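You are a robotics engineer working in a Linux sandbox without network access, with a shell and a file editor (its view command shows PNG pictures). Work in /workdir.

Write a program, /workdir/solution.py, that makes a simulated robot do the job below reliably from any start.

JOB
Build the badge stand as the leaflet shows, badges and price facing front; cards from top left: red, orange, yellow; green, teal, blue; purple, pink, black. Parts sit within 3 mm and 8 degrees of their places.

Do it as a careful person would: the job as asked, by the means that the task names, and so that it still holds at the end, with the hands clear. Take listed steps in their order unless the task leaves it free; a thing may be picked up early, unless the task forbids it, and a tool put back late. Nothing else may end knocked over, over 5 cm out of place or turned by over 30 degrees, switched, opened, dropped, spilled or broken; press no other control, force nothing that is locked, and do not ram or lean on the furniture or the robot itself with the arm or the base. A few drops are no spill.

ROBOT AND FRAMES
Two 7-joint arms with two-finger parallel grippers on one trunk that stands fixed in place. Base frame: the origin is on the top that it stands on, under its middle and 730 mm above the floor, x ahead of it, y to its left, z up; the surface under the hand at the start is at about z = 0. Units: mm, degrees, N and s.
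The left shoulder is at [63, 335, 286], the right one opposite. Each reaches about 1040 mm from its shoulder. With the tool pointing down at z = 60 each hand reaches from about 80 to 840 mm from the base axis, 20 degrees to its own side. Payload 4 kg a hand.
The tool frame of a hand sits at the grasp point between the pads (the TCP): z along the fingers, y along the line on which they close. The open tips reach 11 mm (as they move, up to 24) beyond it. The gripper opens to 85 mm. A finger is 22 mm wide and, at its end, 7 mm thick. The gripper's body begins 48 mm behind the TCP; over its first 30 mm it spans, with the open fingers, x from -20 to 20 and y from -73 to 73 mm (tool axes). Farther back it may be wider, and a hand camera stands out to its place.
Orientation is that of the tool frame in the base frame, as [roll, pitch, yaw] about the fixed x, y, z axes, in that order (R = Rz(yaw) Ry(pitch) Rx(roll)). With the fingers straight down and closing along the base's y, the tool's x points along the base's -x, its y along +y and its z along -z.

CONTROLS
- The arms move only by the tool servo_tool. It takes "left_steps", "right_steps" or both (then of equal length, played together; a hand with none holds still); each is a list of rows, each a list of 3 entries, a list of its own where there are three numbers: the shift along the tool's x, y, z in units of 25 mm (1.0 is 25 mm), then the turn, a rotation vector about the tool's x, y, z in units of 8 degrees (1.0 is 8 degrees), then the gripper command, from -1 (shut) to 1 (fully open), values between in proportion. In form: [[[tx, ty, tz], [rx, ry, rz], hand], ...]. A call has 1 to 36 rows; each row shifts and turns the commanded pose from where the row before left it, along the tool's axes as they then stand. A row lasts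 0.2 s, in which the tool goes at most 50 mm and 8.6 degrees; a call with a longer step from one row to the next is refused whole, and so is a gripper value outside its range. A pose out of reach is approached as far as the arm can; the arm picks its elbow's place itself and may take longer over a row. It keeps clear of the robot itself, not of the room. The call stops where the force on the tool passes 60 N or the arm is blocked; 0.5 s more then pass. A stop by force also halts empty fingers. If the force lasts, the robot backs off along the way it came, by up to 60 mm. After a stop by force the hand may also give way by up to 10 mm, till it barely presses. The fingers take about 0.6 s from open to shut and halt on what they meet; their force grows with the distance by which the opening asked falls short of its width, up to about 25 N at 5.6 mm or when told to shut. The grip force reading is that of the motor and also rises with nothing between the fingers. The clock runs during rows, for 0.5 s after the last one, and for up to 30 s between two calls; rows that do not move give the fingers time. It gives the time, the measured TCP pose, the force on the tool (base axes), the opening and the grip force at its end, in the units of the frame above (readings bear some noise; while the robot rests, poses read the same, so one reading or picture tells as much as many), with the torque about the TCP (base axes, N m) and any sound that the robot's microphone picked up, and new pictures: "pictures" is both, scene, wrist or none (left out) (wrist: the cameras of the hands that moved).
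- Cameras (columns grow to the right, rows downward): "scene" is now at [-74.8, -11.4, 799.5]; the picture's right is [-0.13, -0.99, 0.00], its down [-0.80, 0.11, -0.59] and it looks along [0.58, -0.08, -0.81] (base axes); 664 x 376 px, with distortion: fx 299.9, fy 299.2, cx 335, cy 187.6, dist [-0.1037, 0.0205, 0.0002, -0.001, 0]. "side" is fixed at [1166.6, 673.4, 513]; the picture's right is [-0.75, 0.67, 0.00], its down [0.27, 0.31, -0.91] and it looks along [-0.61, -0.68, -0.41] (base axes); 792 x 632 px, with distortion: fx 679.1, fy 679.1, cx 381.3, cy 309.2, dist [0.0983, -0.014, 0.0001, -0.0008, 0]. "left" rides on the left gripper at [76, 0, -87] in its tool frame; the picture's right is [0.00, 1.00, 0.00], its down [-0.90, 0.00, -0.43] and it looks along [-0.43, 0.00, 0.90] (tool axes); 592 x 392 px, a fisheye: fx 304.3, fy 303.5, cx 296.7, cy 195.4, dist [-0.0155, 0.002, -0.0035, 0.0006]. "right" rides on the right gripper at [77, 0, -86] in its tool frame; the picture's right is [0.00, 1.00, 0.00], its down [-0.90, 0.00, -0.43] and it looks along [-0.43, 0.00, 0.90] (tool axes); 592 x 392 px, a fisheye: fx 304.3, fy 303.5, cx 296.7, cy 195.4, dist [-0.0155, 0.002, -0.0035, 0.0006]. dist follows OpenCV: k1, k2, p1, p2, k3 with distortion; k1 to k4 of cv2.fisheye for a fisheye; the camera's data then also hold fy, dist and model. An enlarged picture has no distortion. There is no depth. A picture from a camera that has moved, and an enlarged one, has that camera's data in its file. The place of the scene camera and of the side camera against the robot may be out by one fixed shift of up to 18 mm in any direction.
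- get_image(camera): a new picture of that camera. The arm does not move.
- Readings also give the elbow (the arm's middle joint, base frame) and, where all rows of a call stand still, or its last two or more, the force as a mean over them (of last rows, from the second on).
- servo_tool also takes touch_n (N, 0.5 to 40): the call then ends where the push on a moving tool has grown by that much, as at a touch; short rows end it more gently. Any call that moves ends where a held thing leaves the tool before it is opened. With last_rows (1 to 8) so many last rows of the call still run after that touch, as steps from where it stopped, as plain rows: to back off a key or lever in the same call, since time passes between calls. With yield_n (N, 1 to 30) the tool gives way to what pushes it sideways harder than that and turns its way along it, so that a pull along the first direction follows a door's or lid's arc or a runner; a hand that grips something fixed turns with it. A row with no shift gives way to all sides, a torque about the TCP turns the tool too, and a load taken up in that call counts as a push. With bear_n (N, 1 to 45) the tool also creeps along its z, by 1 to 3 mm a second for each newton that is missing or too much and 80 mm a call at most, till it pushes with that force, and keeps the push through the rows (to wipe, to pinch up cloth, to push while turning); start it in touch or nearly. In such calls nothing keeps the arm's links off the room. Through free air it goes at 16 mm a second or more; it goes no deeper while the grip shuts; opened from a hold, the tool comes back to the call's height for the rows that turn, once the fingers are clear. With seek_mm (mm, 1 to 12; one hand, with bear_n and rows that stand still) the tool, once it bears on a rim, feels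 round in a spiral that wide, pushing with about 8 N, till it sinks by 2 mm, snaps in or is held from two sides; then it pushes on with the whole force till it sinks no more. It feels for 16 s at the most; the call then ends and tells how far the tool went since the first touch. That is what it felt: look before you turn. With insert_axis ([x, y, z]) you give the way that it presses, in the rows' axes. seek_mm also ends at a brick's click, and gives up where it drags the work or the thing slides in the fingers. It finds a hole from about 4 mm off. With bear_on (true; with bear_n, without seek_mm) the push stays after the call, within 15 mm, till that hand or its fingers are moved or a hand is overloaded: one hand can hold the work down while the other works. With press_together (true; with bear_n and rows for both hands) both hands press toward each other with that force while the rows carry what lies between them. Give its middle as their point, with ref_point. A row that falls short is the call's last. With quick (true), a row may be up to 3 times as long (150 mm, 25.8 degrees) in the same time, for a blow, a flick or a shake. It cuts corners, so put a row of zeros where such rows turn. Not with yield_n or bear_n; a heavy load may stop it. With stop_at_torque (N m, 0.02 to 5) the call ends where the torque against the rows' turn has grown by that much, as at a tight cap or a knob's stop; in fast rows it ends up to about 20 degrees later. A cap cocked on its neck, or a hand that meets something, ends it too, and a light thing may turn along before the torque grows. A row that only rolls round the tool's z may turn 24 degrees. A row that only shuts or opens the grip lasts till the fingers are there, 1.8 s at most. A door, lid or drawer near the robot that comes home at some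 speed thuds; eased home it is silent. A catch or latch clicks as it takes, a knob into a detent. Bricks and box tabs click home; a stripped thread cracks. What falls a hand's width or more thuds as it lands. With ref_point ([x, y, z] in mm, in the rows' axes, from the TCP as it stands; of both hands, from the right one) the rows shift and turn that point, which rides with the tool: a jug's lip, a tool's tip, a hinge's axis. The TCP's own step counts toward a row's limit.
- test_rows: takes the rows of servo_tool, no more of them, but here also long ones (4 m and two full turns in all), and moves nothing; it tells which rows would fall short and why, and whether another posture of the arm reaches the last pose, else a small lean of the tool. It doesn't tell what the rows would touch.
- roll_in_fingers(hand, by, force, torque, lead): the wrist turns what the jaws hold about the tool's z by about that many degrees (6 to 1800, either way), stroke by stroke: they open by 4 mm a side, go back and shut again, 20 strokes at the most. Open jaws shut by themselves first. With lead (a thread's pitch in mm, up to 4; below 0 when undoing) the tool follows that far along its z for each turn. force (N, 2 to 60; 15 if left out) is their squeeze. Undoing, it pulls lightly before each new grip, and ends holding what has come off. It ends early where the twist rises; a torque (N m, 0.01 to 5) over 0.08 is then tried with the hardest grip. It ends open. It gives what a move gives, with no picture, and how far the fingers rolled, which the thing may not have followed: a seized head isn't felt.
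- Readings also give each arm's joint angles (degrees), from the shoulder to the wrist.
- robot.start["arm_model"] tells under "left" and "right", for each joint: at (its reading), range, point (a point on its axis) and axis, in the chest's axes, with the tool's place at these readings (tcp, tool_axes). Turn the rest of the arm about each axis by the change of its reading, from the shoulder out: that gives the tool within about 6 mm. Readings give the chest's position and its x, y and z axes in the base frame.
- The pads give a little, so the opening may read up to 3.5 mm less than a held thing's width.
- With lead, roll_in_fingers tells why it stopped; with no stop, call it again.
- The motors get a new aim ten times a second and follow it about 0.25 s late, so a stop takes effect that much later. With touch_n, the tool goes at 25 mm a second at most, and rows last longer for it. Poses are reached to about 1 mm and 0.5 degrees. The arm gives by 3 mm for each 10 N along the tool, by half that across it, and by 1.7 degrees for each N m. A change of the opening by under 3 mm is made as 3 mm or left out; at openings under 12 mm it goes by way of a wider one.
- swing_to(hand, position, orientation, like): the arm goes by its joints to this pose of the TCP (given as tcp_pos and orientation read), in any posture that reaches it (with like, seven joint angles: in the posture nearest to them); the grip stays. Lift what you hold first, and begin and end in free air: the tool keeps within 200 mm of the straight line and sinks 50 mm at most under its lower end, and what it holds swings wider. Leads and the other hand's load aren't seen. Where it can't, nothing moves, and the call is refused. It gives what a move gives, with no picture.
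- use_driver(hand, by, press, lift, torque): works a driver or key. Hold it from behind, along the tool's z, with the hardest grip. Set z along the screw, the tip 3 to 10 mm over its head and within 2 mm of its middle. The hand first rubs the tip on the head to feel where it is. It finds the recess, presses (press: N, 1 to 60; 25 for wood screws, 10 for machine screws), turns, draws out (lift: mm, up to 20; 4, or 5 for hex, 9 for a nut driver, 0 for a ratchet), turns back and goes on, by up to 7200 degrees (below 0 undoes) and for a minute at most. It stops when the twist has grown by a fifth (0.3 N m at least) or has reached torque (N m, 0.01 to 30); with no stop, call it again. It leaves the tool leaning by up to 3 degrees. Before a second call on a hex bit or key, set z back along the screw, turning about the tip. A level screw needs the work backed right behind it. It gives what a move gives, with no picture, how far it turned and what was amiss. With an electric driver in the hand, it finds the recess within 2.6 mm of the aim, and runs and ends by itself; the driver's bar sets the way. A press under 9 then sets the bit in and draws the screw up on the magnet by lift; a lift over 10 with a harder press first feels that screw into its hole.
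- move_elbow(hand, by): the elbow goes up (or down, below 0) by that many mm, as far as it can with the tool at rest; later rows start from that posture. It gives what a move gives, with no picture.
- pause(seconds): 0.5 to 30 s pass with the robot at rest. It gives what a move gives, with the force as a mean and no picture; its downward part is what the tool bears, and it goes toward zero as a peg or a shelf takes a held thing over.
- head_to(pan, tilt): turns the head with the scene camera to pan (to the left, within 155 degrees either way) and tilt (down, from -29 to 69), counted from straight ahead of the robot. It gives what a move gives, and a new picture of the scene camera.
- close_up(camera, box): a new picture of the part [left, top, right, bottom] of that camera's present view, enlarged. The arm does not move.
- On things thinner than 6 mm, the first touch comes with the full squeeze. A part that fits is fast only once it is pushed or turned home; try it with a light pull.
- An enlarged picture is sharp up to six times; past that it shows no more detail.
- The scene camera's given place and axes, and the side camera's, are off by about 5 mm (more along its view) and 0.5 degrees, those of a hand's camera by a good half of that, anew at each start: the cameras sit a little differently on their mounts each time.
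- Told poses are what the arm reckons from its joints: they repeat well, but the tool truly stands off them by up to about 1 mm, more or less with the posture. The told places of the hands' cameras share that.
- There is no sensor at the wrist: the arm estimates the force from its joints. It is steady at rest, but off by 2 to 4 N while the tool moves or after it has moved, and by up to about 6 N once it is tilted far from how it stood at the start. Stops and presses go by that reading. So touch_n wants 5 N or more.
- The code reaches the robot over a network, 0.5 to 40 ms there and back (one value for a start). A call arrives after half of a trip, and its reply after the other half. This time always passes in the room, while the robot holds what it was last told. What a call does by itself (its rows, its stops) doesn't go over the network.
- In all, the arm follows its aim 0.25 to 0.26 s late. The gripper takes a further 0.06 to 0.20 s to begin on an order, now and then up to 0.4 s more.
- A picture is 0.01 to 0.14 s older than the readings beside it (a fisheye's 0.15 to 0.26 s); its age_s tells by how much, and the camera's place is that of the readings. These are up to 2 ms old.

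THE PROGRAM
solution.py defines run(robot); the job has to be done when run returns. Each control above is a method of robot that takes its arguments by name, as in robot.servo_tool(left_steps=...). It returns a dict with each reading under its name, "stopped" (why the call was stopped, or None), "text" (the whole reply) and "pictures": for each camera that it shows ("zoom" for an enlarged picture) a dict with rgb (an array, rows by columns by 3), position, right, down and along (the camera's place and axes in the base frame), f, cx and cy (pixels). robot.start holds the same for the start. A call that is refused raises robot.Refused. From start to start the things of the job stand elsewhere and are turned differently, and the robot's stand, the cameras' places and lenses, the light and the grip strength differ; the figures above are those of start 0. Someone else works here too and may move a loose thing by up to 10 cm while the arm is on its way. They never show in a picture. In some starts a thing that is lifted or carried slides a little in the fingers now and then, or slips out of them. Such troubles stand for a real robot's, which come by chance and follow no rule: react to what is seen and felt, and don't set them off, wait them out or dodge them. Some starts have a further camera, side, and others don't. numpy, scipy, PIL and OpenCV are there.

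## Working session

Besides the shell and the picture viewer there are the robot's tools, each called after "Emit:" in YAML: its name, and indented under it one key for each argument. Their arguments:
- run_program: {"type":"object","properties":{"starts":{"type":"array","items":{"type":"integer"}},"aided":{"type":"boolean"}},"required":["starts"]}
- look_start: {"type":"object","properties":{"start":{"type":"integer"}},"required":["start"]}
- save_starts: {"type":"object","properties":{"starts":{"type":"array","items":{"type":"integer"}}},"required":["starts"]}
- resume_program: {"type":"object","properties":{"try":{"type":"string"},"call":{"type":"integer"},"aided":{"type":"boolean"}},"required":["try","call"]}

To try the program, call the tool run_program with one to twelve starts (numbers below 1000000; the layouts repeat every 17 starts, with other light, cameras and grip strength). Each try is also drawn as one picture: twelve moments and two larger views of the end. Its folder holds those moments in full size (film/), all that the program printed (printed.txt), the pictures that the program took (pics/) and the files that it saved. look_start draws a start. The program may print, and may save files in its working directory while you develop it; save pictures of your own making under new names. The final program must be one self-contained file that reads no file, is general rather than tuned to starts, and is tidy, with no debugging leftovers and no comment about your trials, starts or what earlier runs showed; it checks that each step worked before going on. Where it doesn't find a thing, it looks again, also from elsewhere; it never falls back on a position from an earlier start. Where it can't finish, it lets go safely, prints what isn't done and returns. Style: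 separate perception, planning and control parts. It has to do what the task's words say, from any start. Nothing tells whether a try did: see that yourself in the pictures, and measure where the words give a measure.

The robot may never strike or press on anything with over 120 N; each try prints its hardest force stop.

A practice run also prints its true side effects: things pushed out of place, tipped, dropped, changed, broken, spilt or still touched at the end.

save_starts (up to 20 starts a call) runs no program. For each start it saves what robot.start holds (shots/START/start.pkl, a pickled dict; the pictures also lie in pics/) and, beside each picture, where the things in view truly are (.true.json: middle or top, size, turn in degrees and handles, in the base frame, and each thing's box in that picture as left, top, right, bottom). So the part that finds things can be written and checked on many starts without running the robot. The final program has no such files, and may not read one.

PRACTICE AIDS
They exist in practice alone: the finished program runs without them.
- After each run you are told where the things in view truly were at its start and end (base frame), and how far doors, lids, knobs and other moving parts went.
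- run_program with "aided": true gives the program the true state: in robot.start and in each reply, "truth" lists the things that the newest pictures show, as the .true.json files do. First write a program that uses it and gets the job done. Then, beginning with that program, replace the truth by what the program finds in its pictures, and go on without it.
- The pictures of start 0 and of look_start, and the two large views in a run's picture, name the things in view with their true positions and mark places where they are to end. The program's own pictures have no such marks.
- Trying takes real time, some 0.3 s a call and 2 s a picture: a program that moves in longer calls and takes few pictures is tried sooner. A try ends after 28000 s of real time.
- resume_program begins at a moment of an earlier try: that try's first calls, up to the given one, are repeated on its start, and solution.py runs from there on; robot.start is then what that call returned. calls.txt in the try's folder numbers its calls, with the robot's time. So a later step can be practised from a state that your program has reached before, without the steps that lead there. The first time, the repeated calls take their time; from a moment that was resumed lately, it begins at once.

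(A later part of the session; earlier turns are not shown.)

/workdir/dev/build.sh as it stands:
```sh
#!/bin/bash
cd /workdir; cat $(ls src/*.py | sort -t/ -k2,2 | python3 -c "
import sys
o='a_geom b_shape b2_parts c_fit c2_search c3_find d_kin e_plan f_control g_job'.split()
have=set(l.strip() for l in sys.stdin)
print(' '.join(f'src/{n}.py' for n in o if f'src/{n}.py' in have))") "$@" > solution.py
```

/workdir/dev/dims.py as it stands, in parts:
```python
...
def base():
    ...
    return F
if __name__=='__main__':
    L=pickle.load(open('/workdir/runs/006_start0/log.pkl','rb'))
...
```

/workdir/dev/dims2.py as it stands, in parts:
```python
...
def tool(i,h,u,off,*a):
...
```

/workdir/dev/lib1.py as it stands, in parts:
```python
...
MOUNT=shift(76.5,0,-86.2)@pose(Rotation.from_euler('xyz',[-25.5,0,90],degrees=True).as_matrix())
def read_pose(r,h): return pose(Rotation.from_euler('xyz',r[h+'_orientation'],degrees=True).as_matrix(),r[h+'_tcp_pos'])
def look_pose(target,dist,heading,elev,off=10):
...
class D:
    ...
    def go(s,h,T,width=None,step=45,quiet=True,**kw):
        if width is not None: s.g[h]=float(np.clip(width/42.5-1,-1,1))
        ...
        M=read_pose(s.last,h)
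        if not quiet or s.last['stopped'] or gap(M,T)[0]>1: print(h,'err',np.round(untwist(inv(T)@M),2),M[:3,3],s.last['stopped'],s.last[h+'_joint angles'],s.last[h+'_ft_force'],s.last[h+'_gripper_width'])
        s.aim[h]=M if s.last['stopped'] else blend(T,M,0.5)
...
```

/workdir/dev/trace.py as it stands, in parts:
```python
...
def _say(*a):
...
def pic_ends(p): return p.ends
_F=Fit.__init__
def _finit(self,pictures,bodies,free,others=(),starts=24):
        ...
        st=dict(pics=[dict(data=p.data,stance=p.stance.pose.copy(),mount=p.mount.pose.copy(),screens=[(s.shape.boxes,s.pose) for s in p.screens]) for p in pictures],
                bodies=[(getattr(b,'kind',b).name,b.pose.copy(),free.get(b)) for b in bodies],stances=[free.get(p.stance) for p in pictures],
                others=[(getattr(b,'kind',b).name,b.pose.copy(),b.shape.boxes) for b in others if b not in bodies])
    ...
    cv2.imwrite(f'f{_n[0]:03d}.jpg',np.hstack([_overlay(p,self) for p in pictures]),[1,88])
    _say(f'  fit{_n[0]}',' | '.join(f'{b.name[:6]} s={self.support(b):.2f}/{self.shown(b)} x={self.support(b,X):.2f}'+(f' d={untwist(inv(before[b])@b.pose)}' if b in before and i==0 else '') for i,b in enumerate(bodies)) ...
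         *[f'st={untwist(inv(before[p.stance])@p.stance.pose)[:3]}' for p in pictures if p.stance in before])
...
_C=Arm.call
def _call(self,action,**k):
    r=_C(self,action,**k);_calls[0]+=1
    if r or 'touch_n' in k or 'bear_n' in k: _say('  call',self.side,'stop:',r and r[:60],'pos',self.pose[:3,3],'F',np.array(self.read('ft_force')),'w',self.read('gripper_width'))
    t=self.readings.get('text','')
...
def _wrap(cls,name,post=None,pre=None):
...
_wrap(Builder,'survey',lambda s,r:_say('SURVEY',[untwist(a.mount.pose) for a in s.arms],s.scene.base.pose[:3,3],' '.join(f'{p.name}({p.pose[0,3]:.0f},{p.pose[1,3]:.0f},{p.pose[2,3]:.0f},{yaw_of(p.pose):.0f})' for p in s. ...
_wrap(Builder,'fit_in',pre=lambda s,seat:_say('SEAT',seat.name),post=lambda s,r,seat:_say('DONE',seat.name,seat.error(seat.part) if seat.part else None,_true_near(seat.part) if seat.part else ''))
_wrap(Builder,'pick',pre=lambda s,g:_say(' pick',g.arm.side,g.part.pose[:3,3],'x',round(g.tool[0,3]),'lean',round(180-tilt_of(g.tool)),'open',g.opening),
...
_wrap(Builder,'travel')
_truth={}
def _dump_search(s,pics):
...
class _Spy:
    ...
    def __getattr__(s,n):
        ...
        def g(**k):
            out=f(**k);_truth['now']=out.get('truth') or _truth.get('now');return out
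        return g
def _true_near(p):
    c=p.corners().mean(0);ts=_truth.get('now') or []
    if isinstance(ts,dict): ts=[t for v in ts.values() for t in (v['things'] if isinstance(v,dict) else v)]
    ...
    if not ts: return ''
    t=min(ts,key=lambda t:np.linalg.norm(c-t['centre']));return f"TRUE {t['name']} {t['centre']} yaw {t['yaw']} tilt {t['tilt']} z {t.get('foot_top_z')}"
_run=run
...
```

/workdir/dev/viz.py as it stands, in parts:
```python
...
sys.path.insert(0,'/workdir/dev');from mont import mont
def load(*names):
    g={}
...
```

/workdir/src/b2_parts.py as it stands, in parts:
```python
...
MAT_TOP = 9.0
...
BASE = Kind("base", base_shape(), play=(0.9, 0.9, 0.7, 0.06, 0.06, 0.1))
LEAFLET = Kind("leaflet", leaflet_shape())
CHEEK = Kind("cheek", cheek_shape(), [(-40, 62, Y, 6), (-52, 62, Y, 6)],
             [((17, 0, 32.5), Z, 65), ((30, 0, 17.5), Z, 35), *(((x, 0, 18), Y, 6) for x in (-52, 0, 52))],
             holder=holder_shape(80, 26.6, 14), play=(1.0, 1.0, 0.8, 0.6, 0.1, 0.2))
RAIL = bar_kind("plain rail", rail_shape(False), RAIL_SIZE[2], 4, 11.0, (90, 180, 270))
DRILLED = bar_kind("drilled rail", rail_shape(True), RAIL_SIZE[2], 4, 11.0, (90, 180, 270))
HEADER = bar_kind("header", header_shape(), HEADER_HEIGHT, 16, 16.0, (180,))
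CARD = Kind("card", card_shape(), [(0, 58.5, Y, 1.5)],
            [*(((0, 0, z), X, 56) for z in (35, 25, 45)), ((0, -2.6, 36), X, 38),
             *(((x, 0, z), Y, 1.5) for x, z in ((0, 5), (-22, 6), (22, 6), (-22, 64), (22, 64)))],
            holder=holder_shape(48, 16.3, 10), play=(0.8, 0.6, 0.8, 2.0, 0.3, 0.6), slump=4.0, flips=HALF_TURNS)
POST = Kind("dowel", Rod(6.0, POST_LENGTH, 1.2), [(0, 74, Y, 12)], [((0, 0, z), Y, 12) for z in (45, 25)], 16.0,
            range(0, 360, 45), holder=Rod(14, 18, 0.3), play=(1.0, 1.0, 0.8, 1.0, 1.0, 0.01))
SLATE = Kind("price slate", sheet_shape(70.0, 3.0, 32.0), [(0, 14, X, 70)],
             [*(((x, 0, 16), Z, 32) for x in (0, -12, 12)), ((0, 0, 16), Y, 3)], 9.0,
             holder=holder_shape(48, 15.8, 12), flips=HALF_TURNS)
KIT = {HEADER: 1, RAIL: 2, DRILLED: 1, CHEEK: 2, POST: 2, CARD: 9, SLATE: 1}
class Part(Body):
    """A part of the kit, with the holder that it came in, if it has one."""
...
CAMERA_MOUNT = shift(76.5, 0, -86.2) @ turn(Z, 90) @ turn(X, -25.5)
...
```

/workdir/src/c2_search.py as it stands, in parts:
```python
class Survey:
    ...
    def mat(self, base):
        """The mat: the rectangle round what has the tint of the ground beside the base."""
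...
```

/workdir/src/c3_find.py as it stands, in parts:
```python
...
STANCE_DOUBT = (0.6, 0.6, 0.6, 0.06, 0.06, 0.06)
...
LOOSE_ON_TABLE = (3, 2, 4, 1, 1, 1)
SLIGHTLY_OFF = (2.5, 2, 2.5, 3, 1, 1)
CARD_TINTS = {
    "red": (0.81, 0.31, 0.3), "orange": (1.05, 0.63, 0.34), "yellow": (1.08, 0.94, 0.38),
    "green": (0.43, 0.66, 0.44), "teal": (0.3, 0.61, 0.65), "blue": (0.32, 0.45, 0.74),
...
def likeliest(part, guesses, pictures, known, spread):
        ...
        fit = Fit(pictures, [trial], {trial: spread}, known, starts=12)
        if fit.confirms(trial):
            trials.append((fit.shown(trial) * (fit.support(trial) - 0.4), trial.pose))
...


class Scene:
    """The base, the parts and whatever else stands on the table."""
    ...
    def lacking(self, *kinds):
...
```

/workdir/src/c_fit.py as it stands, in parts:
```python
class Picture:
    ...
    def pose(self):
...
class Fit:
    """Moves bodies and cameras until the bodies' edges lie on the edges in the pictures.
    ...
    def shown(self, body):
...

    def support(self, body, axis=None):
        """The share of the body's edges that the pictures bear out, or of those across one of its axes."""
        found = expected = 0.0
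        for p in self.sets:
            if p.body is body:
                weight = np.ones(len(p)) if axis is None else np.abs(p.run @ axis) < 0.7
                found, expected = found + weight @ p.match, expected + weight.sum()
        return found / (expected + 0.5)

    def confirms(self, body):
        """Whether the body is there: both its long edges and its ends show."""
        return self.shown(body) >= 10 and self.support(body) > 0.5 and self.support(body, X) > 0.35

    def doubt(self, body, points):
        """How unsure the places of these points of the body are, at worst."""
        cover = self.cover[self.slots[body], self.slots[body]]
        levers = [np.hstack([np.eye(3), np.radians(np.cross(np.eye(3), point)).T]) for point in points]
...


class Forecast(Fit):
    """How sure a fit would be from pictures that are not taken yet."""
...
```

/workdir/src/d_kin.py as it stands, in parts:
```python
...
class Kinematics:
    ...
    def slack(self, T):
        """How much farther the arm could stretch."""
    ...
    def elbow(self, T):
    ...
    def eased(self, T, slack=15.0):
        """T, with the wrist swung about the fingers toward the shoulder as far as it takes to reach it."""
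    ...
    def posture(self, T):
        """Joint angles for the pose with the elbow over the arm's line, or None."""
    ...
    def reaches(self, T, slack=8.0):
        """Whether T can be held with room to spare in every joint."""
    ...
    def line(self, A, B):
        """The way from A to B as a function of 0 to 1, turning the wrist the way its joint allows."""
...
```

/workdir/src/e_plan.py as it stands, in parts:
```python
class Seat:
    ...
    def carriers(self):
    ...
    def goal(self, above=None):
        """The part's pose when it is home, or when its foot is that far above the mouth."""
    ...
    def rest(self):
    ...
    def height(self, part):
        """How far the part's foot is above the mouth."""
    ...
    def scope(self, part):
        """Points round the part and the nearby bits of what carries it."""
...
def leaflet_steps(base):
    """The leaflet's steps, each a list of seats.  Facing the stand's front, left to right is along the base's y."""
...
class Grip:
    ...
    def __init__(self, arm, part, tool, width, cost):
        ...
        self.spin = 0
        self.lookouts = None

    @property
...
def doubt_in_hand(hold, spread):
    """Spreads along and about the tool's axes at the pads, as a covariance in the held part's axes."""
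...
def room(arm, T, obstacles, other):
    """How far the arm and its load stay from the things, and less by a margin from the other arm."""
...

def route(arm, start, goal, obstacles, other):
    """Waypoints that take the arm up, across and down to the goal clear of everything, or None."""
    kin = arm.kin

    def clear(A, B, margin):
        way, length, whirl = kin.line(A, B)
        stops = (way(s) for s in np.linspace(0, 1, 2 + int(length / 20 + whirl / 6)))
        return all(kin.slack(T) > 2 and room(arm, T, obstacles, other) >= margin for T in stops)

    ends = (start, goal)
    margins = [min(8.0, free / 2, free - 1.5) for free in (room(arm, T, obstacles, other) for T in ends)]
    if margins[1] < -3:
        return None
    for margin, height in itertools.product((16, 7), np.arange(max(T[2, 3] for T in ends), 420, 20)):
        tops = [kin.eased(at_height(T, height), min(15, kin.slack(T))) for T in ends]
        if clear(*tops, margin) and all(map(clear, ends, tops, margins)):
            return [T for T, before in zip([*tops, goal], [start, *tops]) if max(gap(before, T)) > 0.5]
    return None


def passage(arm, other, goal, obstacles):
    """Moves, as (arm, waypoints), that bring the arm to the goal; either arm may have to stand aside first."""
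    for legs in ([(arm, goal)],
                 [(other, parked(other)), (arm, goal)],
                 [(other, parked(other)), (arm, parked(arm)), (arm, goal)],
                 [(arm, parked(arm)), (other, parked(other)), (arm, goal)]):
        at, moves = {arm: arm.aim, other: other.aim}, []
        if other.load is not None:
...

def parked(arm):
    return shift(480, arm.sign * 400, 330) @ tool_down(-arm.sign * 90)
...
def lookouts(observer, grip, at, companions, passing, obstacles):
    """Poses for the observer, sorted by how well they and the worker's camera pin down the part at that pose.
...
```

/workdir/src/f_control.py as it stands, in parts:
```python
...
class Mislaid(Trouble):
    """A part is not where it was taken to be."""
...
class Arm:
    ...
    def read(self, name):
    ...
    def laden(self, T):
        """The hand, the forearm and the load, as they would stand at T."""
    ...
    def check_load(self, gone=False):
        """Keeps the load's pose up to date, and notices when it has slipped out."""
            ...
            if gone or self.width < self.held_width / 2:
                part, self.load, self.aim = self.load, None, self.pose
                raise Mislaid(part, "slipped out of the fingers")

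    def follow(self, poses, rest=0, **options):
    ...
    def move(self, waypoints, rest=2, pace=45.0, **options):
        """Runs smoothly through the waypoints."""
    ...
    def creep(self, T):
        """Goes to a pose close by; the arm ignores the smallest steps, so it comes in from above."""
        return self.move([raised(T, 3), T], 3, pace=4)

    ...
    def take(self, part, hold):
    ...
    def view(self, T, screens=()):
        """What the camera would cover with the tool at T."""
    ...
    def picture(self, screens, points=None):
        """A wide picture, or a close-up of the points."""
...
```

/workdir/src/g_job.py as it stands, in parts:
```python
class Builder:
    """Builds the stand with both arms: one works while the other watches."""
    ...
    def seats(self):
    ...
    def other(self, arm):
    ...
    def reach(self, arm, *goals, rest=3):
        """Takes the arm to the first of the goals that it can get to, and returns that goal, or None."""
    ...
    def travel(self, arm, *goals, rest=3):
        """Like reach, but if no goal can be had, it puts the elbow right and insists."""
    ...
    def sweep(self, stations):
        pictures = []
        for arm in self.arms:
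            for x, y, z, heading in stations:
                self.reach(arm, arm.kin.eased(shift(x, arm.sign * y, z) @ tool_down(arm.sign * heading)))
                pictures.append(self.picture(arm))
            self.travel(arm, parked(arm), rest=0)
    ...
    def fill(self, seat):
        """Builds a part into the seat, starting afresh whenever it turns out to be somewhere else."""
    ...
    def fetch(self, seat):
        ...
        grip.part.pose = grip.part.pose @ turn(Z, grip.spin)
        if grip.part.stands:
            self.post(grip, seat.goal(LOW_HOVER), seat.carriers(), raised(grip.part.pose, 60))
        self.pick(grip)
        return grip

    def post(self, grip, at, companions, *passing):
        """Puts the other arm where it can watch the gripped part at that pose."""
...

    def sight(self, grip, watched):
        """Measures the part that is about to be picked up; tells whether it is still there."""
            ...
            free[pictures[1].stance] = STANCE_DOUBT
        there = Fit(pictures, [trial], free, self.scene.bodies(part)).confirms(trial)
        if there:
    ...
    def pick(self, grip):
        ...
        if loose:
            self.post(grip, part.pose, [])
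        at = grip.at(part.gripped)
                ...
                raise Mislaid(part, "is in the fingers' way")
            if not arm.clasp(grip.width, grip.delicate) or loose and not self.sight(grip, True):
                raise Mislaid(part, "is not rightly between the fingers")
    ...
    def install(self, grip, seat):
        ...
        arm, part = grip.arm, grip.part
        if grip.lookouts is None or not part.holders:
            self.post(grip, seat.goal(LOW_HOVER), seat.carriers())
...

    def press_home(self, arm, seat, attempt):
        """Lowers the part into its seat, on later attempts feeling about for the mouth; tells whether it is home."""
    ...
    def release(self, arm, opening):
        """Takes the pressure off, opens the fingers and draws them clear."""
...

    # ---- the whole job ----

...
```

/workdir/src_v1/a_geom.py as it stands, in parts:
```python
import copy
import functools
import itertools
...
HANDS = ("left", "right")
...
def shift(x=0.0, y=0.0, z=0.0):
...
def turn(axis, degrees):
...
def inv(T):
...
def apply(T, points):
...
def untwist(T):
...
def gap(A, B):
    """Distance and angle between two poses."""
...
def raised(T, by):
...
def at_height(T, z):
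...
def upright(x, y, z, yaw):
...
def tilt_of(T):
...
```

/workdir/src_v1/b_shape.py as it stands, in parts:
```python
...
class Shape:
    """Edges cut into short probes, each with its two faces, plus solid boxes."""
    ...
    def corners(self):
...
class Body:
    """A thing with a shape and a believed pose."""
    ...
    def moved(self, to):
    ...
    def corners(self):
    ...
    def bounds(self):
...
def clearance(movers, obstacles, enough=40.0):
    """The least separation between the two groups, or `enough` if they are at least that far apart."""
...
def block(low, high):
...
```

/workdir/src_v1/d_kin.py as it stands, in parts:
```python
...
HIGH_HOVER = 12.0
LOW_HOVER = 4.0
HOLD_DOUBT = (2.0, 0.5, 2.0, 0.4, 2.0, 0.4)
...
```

```bash
cd /workdir && python3 - <<'E'
p='src/c_fit.py';s=open(p).read()
a=s.index('    def support(');b=s.index('    def doubt(')
s=s[:a]+'''    def support(self, body, axis=None):
        """The share of the body's edges that the pictures bear out, or of those across one of its axes."""
        found, expected = 1.0, 2.0
        for p in self.sets:
            if p.body is body:
                weight = np.ones(len(p)) if axis is None else np.abs(p.run @ axis) < 0.7
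                found, expected = found + weight @ p.match, expected + weight.sum()
        return found / expected

    def grade(self, body):
        """How plainly the body is there, by the worst of its outline, its ends, and its top and foot."""
        if self.shown(body) < 10:
            return 0.0
        return min(self.support(body), self.support(body, X) + 0.15, self.support(body, Z) + 0.1)

'''+s[b:]
open(p,'w').write(s)

p='src/c3_find.py';s=open(p).read()
s=s.replace("if fit.confirms(trial):","if fit.grade(trial) > BORNE_OUT and fit.shown(trial) > 40:")
s=s.replace("SLIGHTLY_OFF = (2.5, 2, 2.5, 3, 1, 1)\n","SLIGHTLY_OFF = (2.5, 2, 2.5, 3, 1, 1)\nBORNE_OUT = 0.5\n")
open(p,'w').write(s)

p='src/f_control.py';s=open(p).read()
s=s.replace('''                part, self.load, self.aim = self.load, None, self.pose
''','''                part, self.load, self.aim = self.load, None, self.pose
                part.pose = at_height(part.pose, MAT_TOP)
''')
s=s.replace("return self.move([raised(T, 3), T], 3, pace=4)","return self.move([raised(T, 3), T], 3, pace=4, touch_n=9)")
open(p,'w').write(s)

p='src/e_plan.py';s=open(p).read()
s=s.replace("        self.lookouts = None\n","")
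s=s.replace('''def parked(arm):''','''def resting_places(arm, scene):
    """Tool poses, roomiest first, that hold the load just above a free patch of the mat."""
    obstacles, places = scene.bodies(arm.load), []
    for x, y, angle in itertools.product(range(400, 781, 40), range(-400, 401, 40), (0, 90, -90)):
        T = upright(x, y, 0, angle) @ pose(arm.aim[:3, :3])
        T = raised(T, MAT_TOP + 12 - arm.load.moved(T @ arm.hold).bounds()[0][2])
        on_mat = np.abs(apply(inv(scene.mat.pose), T[:3, 3])) < scene.mat.shape.corners.max(0) - 40
        if on_mat[:2].all() and arm.kin.slack(T) > 30:
            places.append((clearance(arm.laden(T), obstacles, 60) - gap(T, arm.aim)[0] / 30, T))
    return [T for _, T in sorted(places, key=lambda place: -place[0])[:20] if arm.kin.reaches(T)]


def parked(arm):''')
open(p,'w').write(s)

p='src/g_job.py';s=open(p).read()
s=s.replace('''        if grip.part.stands:
            self.post(grip, seat.goal(LOW_HOVER), seat.carriers(), raised(grip.part.pose, 60))
''','')
a=s.index('    def post(');b=s.index('    def sight(')
s=s[:a]+'''    def post(self, grip, at, companions=()):
        """Puts the other arm where it can watch the gripped part at that pose; returns the places that would do."""
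        observer = self.other(grip.arm)
        observer.opening = 85.0
        passing = [grip.at(raised(T, 60)) for T in (at, grip.part.pose)]
        places = lookouts(observer, grip, at, companions, passing, self.scene.bodies(grip.part))
        return [self.travel(observer, *places), *places]

'''+s[b:]
s=s.replace("self.post(grip, part.pose, [])","self.post(grip, part.pose)")
s=s.replace("self.scene.bodies(part)).confirms(trial)","self.scene.bodies(part)).grade(trial) > BORNE_OUT")
s=s.replace("or loose and not self.sight(grip, True):","or not (part.holders or self.sight(grip, True)):")
a=s.index('        if grip.lookouts is None');b=s.index('    def press_home(')
s=s[:a]+'''        places = self.post(grip, seat.goal(LOW_HOVER), seat.carriers())
        self.travel(arm, seat.goal(HIGH_HOVER) @ inv(arm.hold))
        self.travel(self.other(arm), *places)
        for attempt in range(8):
            if not self.line_up(arm, seat):
                self.travel(self.other(arm), *places[1 + attempt % (len(places) - 1):][::-1][1:], parked(self.other(arm)))
            elif self.press_home(arm, seat, attempt):
                break
            else:
                arm.move([raised(arm.pose, LOW_HOVER + 3 - seat.height(part))], 3, pace=4)
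        else:
            self.set_down(arm)
            raise Mislaid(part, "did not go in")
        self.release(arm, grip.opening)
        part.pose = seat.rest()
        if not self.measure(arm, seat, part, [(part.pose, seat.kind.play)]) or not seat.take(part):
            raise Mislaid(part, "does not seem to sit right")

    def measure(self, worker, seat, part, guesses):
        """Measures the part against what carries it, with both hand cameras; tells whether they show it.

        The guesses, each a pose and how unsure it is, are tried until one is plainly right.
        """
        own, second = (self.picture(arm, seat.scope(part)) for arm in (worker, self.other(worker)))
        bodies, stance, best = [part, *seat.carriers()], second.stance.pose, (0.0, [])
        for guess, spread in guesses:
            trials, second.stance.pose = [part.moved(guess), *(body.moved(body.pose) for body in bodies[1:])], stance
            free = dict(zip([second.stance, *trials], [STANCE_DOUBT, spread, *(body.kind.play for body in bodies[1:])]))
            fit = Fit([own, second], trials, free, self.scene.bodies(*bodies), starts=40)
            grade = min(fit.grade(trials[0]), *(fit.support(trial) + 0.25 for trial in trials[1:]))
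            best = max(best, (grade, trials), key=lambda result: result[0])
            if grade > 0.72:
                break
        for body, trial in zip(bodies, best[1] if best[0] > BORNE_OUT else []):
            body.pose = trial.pose
        return best[0] > BORNE_OUT

    def line_up(self, arm, seat):
        """Brings the held part right over its seat, even if it slid in the fingers; tells whether it could be seen."""
        part = arm.load
        for attempt in range(5):
            arm.check_load()
            spread = doubt_in_hand(arm.hold, (0.4 if attempt else 1.0) * np.array(HOLD_DOUBT))
            slid = [(raised(part.pose, -by), doubt_in_hand(arm.hold, SLID_DOUBT)) for by in (4, 10)]
            if not self.measure(arm, seat, part, [(part.pose, spread), *slid]):
                return False
            arm.hold = inv(arm.pose) @ part.pose
            miss = np.abs(apply(inv(seat.goal(LOW_HOVER)) @ part.pose, seat.kind.foot) - seat.kind.foot)
            if attempt and (miss.max(0) < (1.0, 1.0, 1.5)).all():
                break
            arm.creep(seat.goal(LOW_HOVER) @ inv(arm.hold))
        return True

'''+s[b:]
s=s.replace('''                self.travel(self.other(arm), *places[1 + attempt % (len(places) - 1):][::-1][1:], parked(self.other(arm)))
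''','''                places = [place for place in places if gap(place, self.other(arm).pose)[0] > 60] or places
                self.travel(self.other(arm), *places)
''')
s=s.replace('''    # ---- the whole job''','''    def set_down(self, arm):
        """Lowers the held part onto a free patch of the mat, or else onto what is below it, and lets go."""
        self.reach(arm, *resting_places(arm, self.scene))
        arm.move([raised(arm.aim, -arm.load.bounds()[0][2] - 5)], 1, pace=4, touch_n=6)
        self.release(arm, min(arm.width + 12, 85))

    # ---- the whole job''')
s=s.replace('''        for arm in self.arms:
            if arm.load is None:
                self.reach(arm, parked(arm))
''','''        """Lets go of whatever is still held, and takes both hands away."""
        for arm in sorted(self.arms, key=lambda arm: arm.load is None):
            with contextlib.suppress(Trouble):
                if arm.load is not None:
                    self.set_down(arm)
            self.reach(arm, parked(arm))
''')
open(p,'w').write(s)
p='src/a_geom.py';s=open(p).read()
s=s.replace("import copy\n","import contextlib\nimport copy\n")
open(p,'w').write(s)

p='dev/trace.py';s=open(p).read()
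a=s.index("_wrap(Builder,'fit_in'");b=s.index("_truth={}")
s=s[:a]+'''_wrap(Builder,'fill',pre=lambda s,seat:(_snapshot(s,f'seat{s.seats.index(seat):02d}'),_say('SEAT',seat.name)),post=lambda s,r,seat:_say('DONE',seat.name,untwist(inv(seat.rest())@seat.part.pose) if seat.part else None,_true_near(seat.part) if seat.part else ''))
_wrap(Builder,'pick',pre=lambda s,g:_say(' pick',g.arm.side,g.part.pose[:3,3],'tool',g.tool[:3,3],'lean',round(180-tilt_of(g.at(g.part.gripped))),'w',g.width,'open',g.opening),
      post=lambda s,r,g:_say('  held w',g.arm.read('gripper_width'),'f',g.arm.read('finger_force'),'J',np.array(g.arm.read('joint angles')).round(0)))
_wrap(Builder,'measure',lambda s,r,w,seat,part,*a,**k:_say('   err',r,untwist(inv(seat.goal(0))@part.pose)))
_wrap(Builder,'press_home',lambda s,r,a,seat,n:_say('  pressed',n,r,untwist(inv(seat.goal(0))@a.load.pose) if a.load else None,'F',np.array(a.read('ft_force'))))
_wrap(Builder,'reach',lambda s,r,a,*g,**k:r is None and _say('  NOREACH',a.side,len(g)))
_wrap(Builder,'install');_wrap(Builder,'set_down',pre=lambda s,a:_say(' SETDOWN'))
_wrap(Builder,'find_again',pre=lambda s,p,seat:(_snapshot(s,f'lost{_calls[0]}',(s.scene.parts.index(p),s.seats.index(seat))),_say(' LOOKING for',p.name,p.pose[:3,3],f'lost{_calls[0]}')),post=lambda s,r,p,seat:_say(' FOUND',p.name,p.middle,'x',p.pose[:3,0],'z',p.pose[:3,2],_true_near(p)))
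def _pics(pics): return [dict(data=p.data,stance=p.stance.pose.copy(),mount=p.mount.pose.copy(),screens=[(x.shape.boxes,x.pose) for x in p.screens]) for p in pics]
def _state(S): return dict(base=S.base.pose,mat=(S.mat.shape.boxes,S.mat.pose),fixtures=[f.pose for f in S.fixtures],
        parts=[(p.kind.name,p.name,p.pose,[h.pose for h in p.holders],p.tint,p.portrait) for p in S.parts])
def _scene(st):
    K={k.name:k for k in KIT};S=Scene.__new__(Scene);S.base=Part(BASE,st['base']);S.mistaken=[];S.parts=[]
    sh=Shape();sh.boxes=st['mat'][0];S.mat=Body('mat',sh,st['mat'][1]);S.ground=[S.mat,Body('table',block((-200,-1000,-40),(1200,1000,0)),np.eye(4))]
    S.fixtures=[Part(LEAFLET,T) for T in st['fixtures']]
    for k,n,T,hs,tint,por in st['parts']:
        p=Part(K[k],T);p.name,p.tint,p.portrait=n,tint,por
        for h,H in zip(p.holders,hs): h.pose=H
        S.parts.append(p)
    return S
def _snapshot(s,name,lost=None):
    r=s.arms[0].robot
    _pickle.dump(dict(scene=_state(s.scene),call=_calls[0],lost=lost,seats=[s.scene.parts.index(x.part) if x.part else None for x in s.seats],
        arms=[(a.aim,a.opening,a.mount.pose) for a in s.arms],readings={k:v for k,v in s.arms[0].readings.items() if k not in('pictures','truth')},
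        start={k:(v if k!='pictures' else {c:v[c] for c in HANDS}) for k,v in r.start.items() if k!='truth'}),open(name+'.pkl','wb'))
def _restore(robot,st):
    class R:
        start=st['start'];Refused=getattr(robot,'Refused',None)
        def __getattr__(s,n): return getattr(robot,n)
    b=Builder(R());b.arms[0].readings.update(st['readings']);b.scene=_scene(st['scene']);b.steps=leaflet_steps(b.scene.base);_calls[0]=st['call']
    for x,i in zip(b.seats,st['seats']): x.part=None if i is None else b.scene.parts[i]
    for a,(aim,op,m) in zip(b.arms,st['arms']): a.aim,a.opening,a.mount.pose=aim,op,m
    return b
def _dump_recover(S,p,pics,usual,region):
    _pickle.dump(dict(scene=_state(S),part=S.parts.index(p),pics=_pics(pics),usual=usual,region=region,truth=dict(_truth.get('all',{}))),open(f'rec{_calls[0]}.pkl','wb'))
_wrap(Scene,'recover',lambda s,r,*a:_say('  recover',r),_dump_recover)
'''+s[b:]
s=s.replace("x={self.support(b,X):.2f}'","x={self.support(b,X):.2f} z={self.support(b,Z):.2f}'")
s=s.replace("[(getattr(b,'kind',b).name,b.pose.copy(),free.get(b)) for b in bodies]","[(_kn(b),b.pose.copy(),free.get(b)) for b in bodies]")
s=s.replace("_F=Fit.__init__","def _kn(b): return next((k.name for k in (*KIT,BASE) if k.shape is b.shape),b.name)\n_F=Fit.__init__")
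s=s.replace("_truth['now']=out.get('truth') or _truth.get('now');return out","_truth['now']=out.get('truth') or _truth.get('now')\n            if n in('close_up','get_image'):\n                for t in out.get('truth') or []: _truth.setdefault('all',{})[t['name']]=t\n            return out")
s=s.replace("    r=_C(self,action,**k);_calls[0]+=1\n","    _calls[0]+=1;r=_C(self,action,**k)\n")
s=s.replace("if r or 'touch_n' in k or 'bear_n' in k:","if r:")
open(p,'w').write(s)
E
cat > dev/t_plan.py <<'E'
import pickle,sys,time,json,numpy as np,glob
sys.path.insert(0,'dev');from viz import *
g=load(*ALL);globals().update(g)
np.set_printoptions(suppress=True,precision=1,linewidth=200)
class R: pass
def world(st):
    r=R();r.start=pickle.load(open(f'shots/{st}/start.pkl','rb'));b=Builder(r)
    things={}
    for f in glob.glob(f'shots/{st}/pics/*.true.json'):
        for t in json.load(open(f))['things']: things[(t['name'],tuple(t['centre']))]=t
    dx=[t for t in things.values() if 'cheek' in t['name']][0]['centre'][0]-725
    S=Scene.__new__(Scene);S.base=Part(BASE,upright(569+dx,15,29,0));S.parts=[];S.fixtures=[Part(LEAFLET,upright(385+min(dx,0)*.7,-100,3,88)@turn(X,-29))]
    S.mat=Body('mat',block((-165,-380,0),(165,380,9)),shift(595+dx,0));S.ground=[S.mat,Body('table',block((-200,-1000,-40),(1200,1000,0)),np.eye(4))]
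    for t in things.values():
        n=t['name'];k=CHEEK if 'cheek' in n else RAIL if 'plain' in n else DRILLED if 'drill' in n else POST if 'dowel' in n else HEADER if 'header' in n else SLATE if 'slate' in n else CARD if 'card' in n else None
        if k is None: continue
        p=Part(k,upright(t['centre'][0]-3*(k is CARD),t['centre'][1],t['foot_top_z'][0],-90 if k is CHEEK else t['yaw']))
        if k is CARD:p.name=n.replace(' badge','')
        S.parts.append(p)
    for n,x,y in(('pink',563,320),('black',613,320),('red',563,220),('orange',663,220),('green',613,220),('teal',513,220),('purple',463,220),('yellow',463,320),('blue',513,320)):
        if not any(p.name==n+' card' for p in S.parts): p=Part(CARD,upright(x-3+dx,y,9,90));p.name=n+' card';S.parts.append(p)
    b.scene=S;b.steps=leaflet_steps(S.base);fake(b);return b
def put(a,T,w=85):
    a.aim=T;a.readings[a.side+'_tcp_pos']=T[:3,3];a.readings[a.side+'_orientation']=Rotation.from_matrix(T[:3,:3]).as_euler('xyz',degrees=True);a.readings[a.side+'_elbow']=a.kin.elbow(T);a.readings[a.side+'_gripper_width']=w
def fake(b):
    for a in b.arms:
        put(a,parked(a))
        def mv(path,rest=0,a=a,**k):
            if path: put(a,path[-1],a.width if a.load else a.opening);a.tops=max(T[2,3] for T in path);a.check_load()
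        def clasp(w,d,a=a): put(a,a.aim,w);return True
        def grip(o,a=a): a.opening=o;put(a,a.aim,o)
        a.move=mv;a.clasp=clasp;a.grip=grip;a.swing=lambda T,a=a:(print('SWING'),put(a,T,a.width))
    b.sight=lambda *a:True;b.measure=lambda *a:True
    def press(arm,seat,n):
        o=b.other(arm);hd=lambda T:round(math.degrees(math.atan2(-T[1,0],-T[0,0])))
        at=arm.bodies()+o.bodies();part=arm.load;views=[arm.view(arm.aim,at),o.view(o.aim,at)]
        d=Forecast(views,[part,*seat.carriers()],{part:doubt_in_hand(arm.hold,HOLD_DOUBT),views[1].stance:STANCE_DOUBT},b.scene.bodies()).doubt(part,seat.kind.foot)
        b.note=f'{arm.side:6s} tool={inv(arm.hold)[:3,3]} lean={180-tilt_of(arm.aim):.0f} hd={hd(arm.aim)} | look {(o.aim@CAMERA_MOUNT)[:3,3]-seat.goal()[:3,3]} {hd(o.aim)} doubt {d:.2f}'
        arm.move([seat.goal()@inv(arm.hold)]);return True
    b.press_home=press
if __name__=='__main__':
  for st in map(int,sys.argv[1:]):
    b=world(st);S=b.scene;print('start',st,S.lacking())
    for seat in b.seats:
        t=time.time()
        try: b.fill(seat);print(f'{seat.name:12s}',b.note,f'{time.time()-t:.1f}')
        except Trouble as e: print(seat.name,'TROUBLE',e);break
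E
python3 - <<'E'
p='/workdir/dev/viz.py';s=open(p).read()
s=s.replace("def load(*names):","ALL='a_geom b_shape b2_parts c_fit c2_search c3_find d_kin e_plan f_control g_job'.split()\ndef load(*names):")
open(p,'w').write(s)
E
(python3 dev/t_plan.py 0 > /tmp/p0.txt 2>&1 &) ; python3 dev/t_plan.py 15; cat /tmp/p0.txt
```

```text
start 15 0
left cheek   left   tool=[-63.6  -0.   87. ] lean=45 hd=180 | look [133.6 -77.1 198.9] 150 doubt 0.57 3.4
right cheek  left   tool=[-46.9  -0.   88.8] lean=25 hd=0 | look [ -89.7 -246.3  198.5] 70 doubt 0.79 1.5
low rail     right  tool=[-66.    0.   28.3] lean=0 hd=90 | look [ 67.2 184.7 152.7] -110 doubt 0.53 4.0
middle rail  right  tool=[-0.   0.  28.3] lean=0 hd=-90 | look [-210.6  251.   244.4] -50 doubt 0.69 1.3
top rail     right  tool=[-0.   0.  28.3] lean=0 hd=-90 | look [-210.6  251.   244.4] -50 doubt 0.67 1.4
red card     left   tool=[ 0.   0.  82.8] lean=2 hd=-90 | look [-168.  -200.8  198.5] 50 doubt 0.73 1.0
orange card  left   tool=[ 0.   0.  82.8] lean=2 hd=-90 | look [-168.  -262.8  198.5] 50 doubt 0.80 1.0
yellow card  left   tool=[ 0.   0.  82.8] lean=2 hd=-90 | look [-168.  -324.8  198.5] 50 doubt 0.86 0.9
green card   left   tool=[ 0.   0.  82.8] lean=2 hd=-90 | look [-214.  -200.8  228.5] 50 doubt 0.82 0.9
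teal card    left   tool=[-0.   0.  82.8] lean=2 hd=-90 | look [ -89.1 -246.3  198.5] 70 doubt 0.89 0.8
blue card    left   tool=[ 0.   0.  82.8] lean=2 hd=-90 | look [ -89.1 -308.3  198.5] 70 doubt 1.07 0.8
purple card  left   tool=[ 2.8  0.  84.3] lean=10 hd=-90 | look [-135.1 -184.3  228.5] 70 doubt 0.76 0.9
pink card    left   tool=[-0.   0.  82.8] lean=2 hd=-90 | look [-135.1 -246.3  228.5] 70 doubt 0.98 0.8
black card   left   tool=[ 0.   0.  82.8] lean=2 hd=-90 | look [-135.1 -308.3  228.5] 70 doubt 1.09 0.7
left dowel   left   tool=[-0.   1.4 99.4] lean=5 hd=180 | look [ -89.7 -246.3  203.5] 70 doubt 0.60 1.3
right dowel  left   tool=[ 0.   1.4 99.4] lean=5 hd=180 | look [-227.  -131.1  203.5] 30 doubt 0.57 0.9
header TROUBLE the left arm finds no way
start 0 0
left cheek   right  tool=[-35.7  -0.   88.4] lean=15 hd=180 | look [-168.5  200.8  198.5] -50 doubt 0.57 1.4
right cheek  left   tool=[-40.   -0.   86.4] lean=0 hd=180 | look [-168.5 -200.8  198.5] 50 doubt 0.59 1.2
low rail     right  tool=[-0.   0.  28.3] lean=0 hd=-90 | look [-210.6  251.   244.4] -50 doubt 0.69 1.9
middle rail  right  tool=[-0.   0.  28.3] lean=0 hd=-90 | look [-164.6  251.   214.4] -50 doubt 0.69 1.6
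top rail     right  tool=[-0.   0.  28.3] lean=0 hd=-90 | look [-118.6  251.   184.4] -50 doubt 0.70 1.6
red card     left   tool=[ 0.   0.  82.8] lean=2 hd=-90 | look [-168.  -200.8  198.5] 50 doubt 0.73 1.1
orange card  left   tool=[-0.   0.  82.8] lean=2 hd=-90 | look [-168.  -262.8  198.5] 50 doubt 0.80 1.1
yellow card  left   tool=[ 0.   0.  82.8] lean=2 hd=-90 | look [-226.5 -131.1  198.5] 30 doubt 0.69 1.1
green card   left   tool=[ 0.   0.  82.8] lean=2 hd=-90 | look [ 169.  -200.8  198.5] 130 doubt 0.74 1.1
teal card    left   tool=[-0.   0.  82.8] lean=2 hd=-90 | look [ 169.  -262.8  198.5] 130 doubt 0.88 1.0
blue card    left   tool=[ 0.   0.  82.8] lean=2 hd=-90 | look [ 169.  -324.8  198.5] 130 doubt 0.94 0.9
purple card  left   tool=[ 0.   0.  82.8] lean=2 hd=-90 | look [-168.  -200.8  198.5] 50 doubt 0.78 1.0
pink card    left   tool=[-0.   0.  82.8] lean=2 hd=-90 | look [ -89.1 -246.3  198.5] 70 doubt 0.89 1.0
black card   left   tool=[ 0.   0.  82.8] lean=2 hd=-90 | look [ -89.1 -308.3  198.5] 70 doubt 1.07 0.8
left dowel   left   tool=[ 0.  -0.  98.5] lean=0 hd=180 | look [-168.5 -200.8  203.5] 50 doubt 0.56 1.4
right dowel  left   tool=[ 0.  -0.  98.5] lean=0 hd=180 | look [-227.  -131.1  203.5] 30 doubt 0.52 1.0
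header       right  tool=[-0.   0.  40.3] lean=0 hd=-90 | look [-168.5  200.8  203.5] -50 doubt 0.80 1.2
price slate  left   tool=[ 0.   0.  30.6] lean=0 hd=180 | look [-112.1 -307.9  242.4] 70 doubt 1.03 0.8
```

```bash
cd /workdir && cat > /tmp/d.py <<'E'
import sys;sys.path.insert(0,'dev');from t_plan import *
b=world(15)
for seat in b.seats:
    try: b.fill(seat)
    except Trouble as e:
        o,w=b.arms;print(o.aim,w.aim,w.load and w.load.pose[:3,3],o.kin.slack(o.aim))
        ob=b.obstacles();oth=w.laden(w.aim);print(room(o,o.aim,ob,oth),room(o,parked(o),ob,oth))
        A,B=at_height(o.aim,400),at_height(parked(o),400)
        print(o.kin.posture(A),o.kin.posture(B))
        way,l,wh=o.kin.line(o.kin.eased(A),B)
        for s in np.linspace(0,1,10): print(way(s)[:3,3],o.kin.slack(way(s)),clearance(o.laden(way(s)),ob),clearance(o.laden(way(s)),oth,60))
        break
E
python3 /tmp/d.py
```

```text
[[  -0.7    0.5    0.5  496. ]
 [   0.4    0.9   -0.3 -247.5]
 [  -0.6    0.    -0.8  170.7]
 [   0.     0.     0.     1. ]] [[   1.    -0.     0.   625. ]
 [  -0.    -1.     0.  -322. ]
 [   0.     0.    -1.    71.3]
 [   0.     0.     0.     1. ]] [ 625. -322.   31.] 159.79522321566697
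40.0 40.0
[ 60.4  35.    0.   52.3  20.7  60.9 144.6] [ -9.6  15.4   0.   71.3  -0.   93.3 -80.4]
[ 496.  -247.5  400. ] 69.25121734816719 40.0 -14.269813053144361
[ 494.2 -175.6  400. ] 97.206021692631 40.0 35.74265656349399
[ 492.4 -103.6  400. ] 121.27167096382891 40.0 60
[490.7 -31.7 400. ] 141.03819417795728 40.0 60
[488.9  40.3 400. ] 155.92604464555086 40.0 60
[487.1 112.2 400. ] 165.22103414397543 40.0 60
[485.3 184.2 400. ] 168.1478495382579 40.0 60
[483.6 256.1 400. ] 163.97730605087781 40.0 60
[481.8 328.1 400. ] 152.14650481601848 40.0 60
[480. 400. 400.] 132.35869904146 40.0 60
```

```bash
cd /workdir && python3 - <<'E'
p='src/e_plan.py';s=open(p).read()
a=s.index('def route(');b=s.index('def passage(')
s=s[:a]+'''def route(arm, start, goal, obstacles, other):
    """Waypoints that take the arm to the goal clear of everything, or None.

    It rises, crosses as low as it can and comes down; an empty hand in open air goes straight.
    """
    kin = arm.kin

    def clear(A, B, margin):
        way, length, whirl = kin.line(A, B)
        stops = (way(s) for s in np.linspace(0, 1, 2 + int(length / 20 + whirl / 6)))
        return all(kin.slack(T) > 2 and room(arm, T, obstacles, other) >= margin for T in stops)

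    ends = (start, goal)
    free = [room(arm, T, obstacles, other) for T in ends]
    margins = [min(8.0, gap_ / 2, gap_ - 1.5) for gap_ in free]
    if margins[1] < -3:
        return None
    open_air = [arm.load is None and gap_ > 24 for gap_ in free]
    for margin, height in itertools.product((16, 7), np.arange(max(T[2, 3] for T in ends), 420, 20)):
        tops = [kin.eased(at_height(T, height), min(15, kin.slack(T))) for T in ends]
        for over in itertools.product(*([T] * straight + [top] for T, top, straight in zip(ends, tops, open_air))):
            if clear(*over, margin + 6 * any(open_air)) and all(map(clear, ends, over, margins)):
                return [T for T, before in zip([*over, goal], [start, *over]) if max(gap(before, T)) > 0.5]
    return None


'''+s[b:]
s=s.replace("gap_","space")
open(p,'w').write(s)
E
(for s in 13 14 7; do python3 dev/t_plan.py $s; done > /tmp/p0.txt 2>&1 &) ; python3 dev/t_plan.py 15 4 9 | grep -v card; sleep 8; grep -v " card " /tmp/p0.txt; grep -h TROUBLE /tmp/p0.txt
```

```text
start 15 0
start 13 0
left cheek   right  tool=[-35.7  -0.   88.4] lean=15 hd=180 | look [-168.5  200.8  198.5] -50 doubt 0.57 1.5
Traceback (most recent call last):
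  File "/workdir/dev/t_plan.py", line 46, in <module>
    try: b.fill(seat);print(f'{seat.name:12s}',b.note,f'{time.time()-t:.1f}')
         ~~~~~~^^^^^^
  File "<string>", line 1693, in fill
  File "<string>", line 1771, in install
  File "<string>", line 1720, in post
  File "<string>", line 1589, in travel
  File "<string>", line 1582, in reach
  File "<string>", line 1335, in passage
  File "<string>", line 1318, in route
  File "<string>", line 1318, in <genexpr>
TypeError: can't multiply sequence by non-int of type 'numpy.bool'
start 14 0
Traceback (most recent call last):
  File "/workdir/dev/t_plan.py", line 46, in <module>
    try: b.fill(seat);print(f'{seat.name:12s}',b.note,f'{time.time()-t:.1f}')
         ~~~~~~^^^^^^
  File "<string>", line 1693, in fill
  File "<string>", line 1773, in install
  File "<string>", line 1589, in travel
  File "<string>", line 1582, in reach
  File "<string>", line 1335, in passage
  File "<string>", line 1318, in route
  File "<string>", line 1318, in <genexpr>
TypeError: can't multiply sequence by non-int of type 'numpy.bool'
start 7 0
left cheek   right  tool=[-35.7  -0.   88.4] lean=15 hd=180 | look [-168.5  200.8  198.5] -50 doubt 0.57 1.3
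Traceback (most recent call last):
  File "/workdir/dev/t_plan.py", line 46, in <module>
    try: b.fill(seat);print(f'{seat.name:12s}',b.note,f'{time.time()-t:.1f}')
         ~~~~~~^^^^^^
  File "<string>", line 1693, in fill
  File "<string>", line 1771, in install
  File "<string>", line 1720, in post
  File "<string>", line 1589, in travel
  File "<string>", line 1582, in reach
  File "<string>", line 1335, in passage
  File "<string>", line 1318, in route
  File "<string>", line 1318, in <genexpr>
TypeError: can't multiply sequence by non-int of type 'numpy.bool'Traceback (most recent call last):
  File "/workdir/dev/t_plan.py", line 46, in <module>
    try: b.fill(seat);print(f'{seat.name:12s}',b.note,f'{time.time()-t:.1f}')
         ~~~~~~^^^^^^
  File "<string>", line 1693, in fill
  File "<string>", line 1711, in fetch
  File "<string>", line 1747, in pick
  File "<string>", line 1589, in travel
  File "<string>", line 1582, in reach
  File "<string>", line 1335, in passage
  File "<string>", line 1318, in route
  File "<string>", line 1318, in <genexpr>
TypeError: can't multiply sequence by non-int of type 'numpy.bool'
```

```bash
cd /workdir && python3 - <<'E'
p='src/e_plan.py';s=open(p).read()
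s=s.replace('''        for over in itertools.product(*([T] * straight + [top] for T, top, straight in zip(ends, tops, open_air))):
''','''        choices = [(T, top) if straight else (top,) for T, top, straight in zip(ends, tops, open_air)]
        for over in itertools.product(*choices):
''')
open(p,'w').write(s)
E
(python3 dev/t_plan.py 13 14 7 > /tmp/p0.txt 2>&1 &) ; python3 dev/t_plan.py 15 4 9 | grep  "start\|TROUBLE\|SWING\|header\|slate\|Error"; sleep 8; grep  "start\|TROUBLE\|SWING\|header\|slate\|Error" /tmp/p0.txt; dev/build.sh dev/trace.py; python3 -m pyflakes solution.py 2>/dev/null | head
```

```text
start 15 0
header       right  tool=[-0.   0.  40.3] lean=0 hd=-90 | look [-168.5  200.8  203.5] -50 doubt 0.80 1.1
price slate  left   tool=[ 0.   0.  30.6] lean=0 hd=180 | look [-112.1 -307.9  242.4] 70 doubt 1.03 0.9
start 4 0
header       right  tool=[-0.   0.  40.3] lean=0 hd=-90 | look [-168.5  200.8  203.5] -50 doubt 0.80 3.0
price slate  left   tool=[ 0.   0.  30.6] lean=0 hd=180 | look [-112.1 -307.9  242.4] 70 doubt 1.03 1.1
start 9 0
header       right  tool=[-0.   0.  40.3] lean=0 hd=-90 | look [-168.5  200.8  203.5] -50 doubt 0.80 2.6
price slate  left   tool=[ 0.   0.  30.6] lean=0 hd=180 | look [-112.1 -307.9  242.4] 70 doubt 1.03 1.0
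start 13 0
header       right  tool=[-1.4  0.  41.1] lean=5 hd=-90 | look [-168.5  200.8  203.5] -50 doubt 0.84 1.9
price slate  left   tool=[ 0.   0.  30.6] lean=0 hd=180 | look [-112.1 -307.9  242.4] 70 doubt 1.03 1.0
start 14 0
header       right  tool=[-0.  -0.  40.3] lean=0 hd=-90 | look [-168.5  200.8  203.5] -50 doubt 0.80 1.5
price slate  left   tool=[ 0.   0.  30.6] lean=0 hd=180 | look [-112.1 -307.9  242.4] 70 doubt 1.03 1.2
start 7 0
header       right  tool=[-0.   0.  40.3] lean=0 hd=-90 | look [-168.5  200.8  203.5] -50 doubt 0.80 1.5
price slate  left   tool=[ 0.   0.  30.6] lean=0 hd=180 | look [-112.1 -307.9  242.4] 70 doubt 1.03 1.1
```

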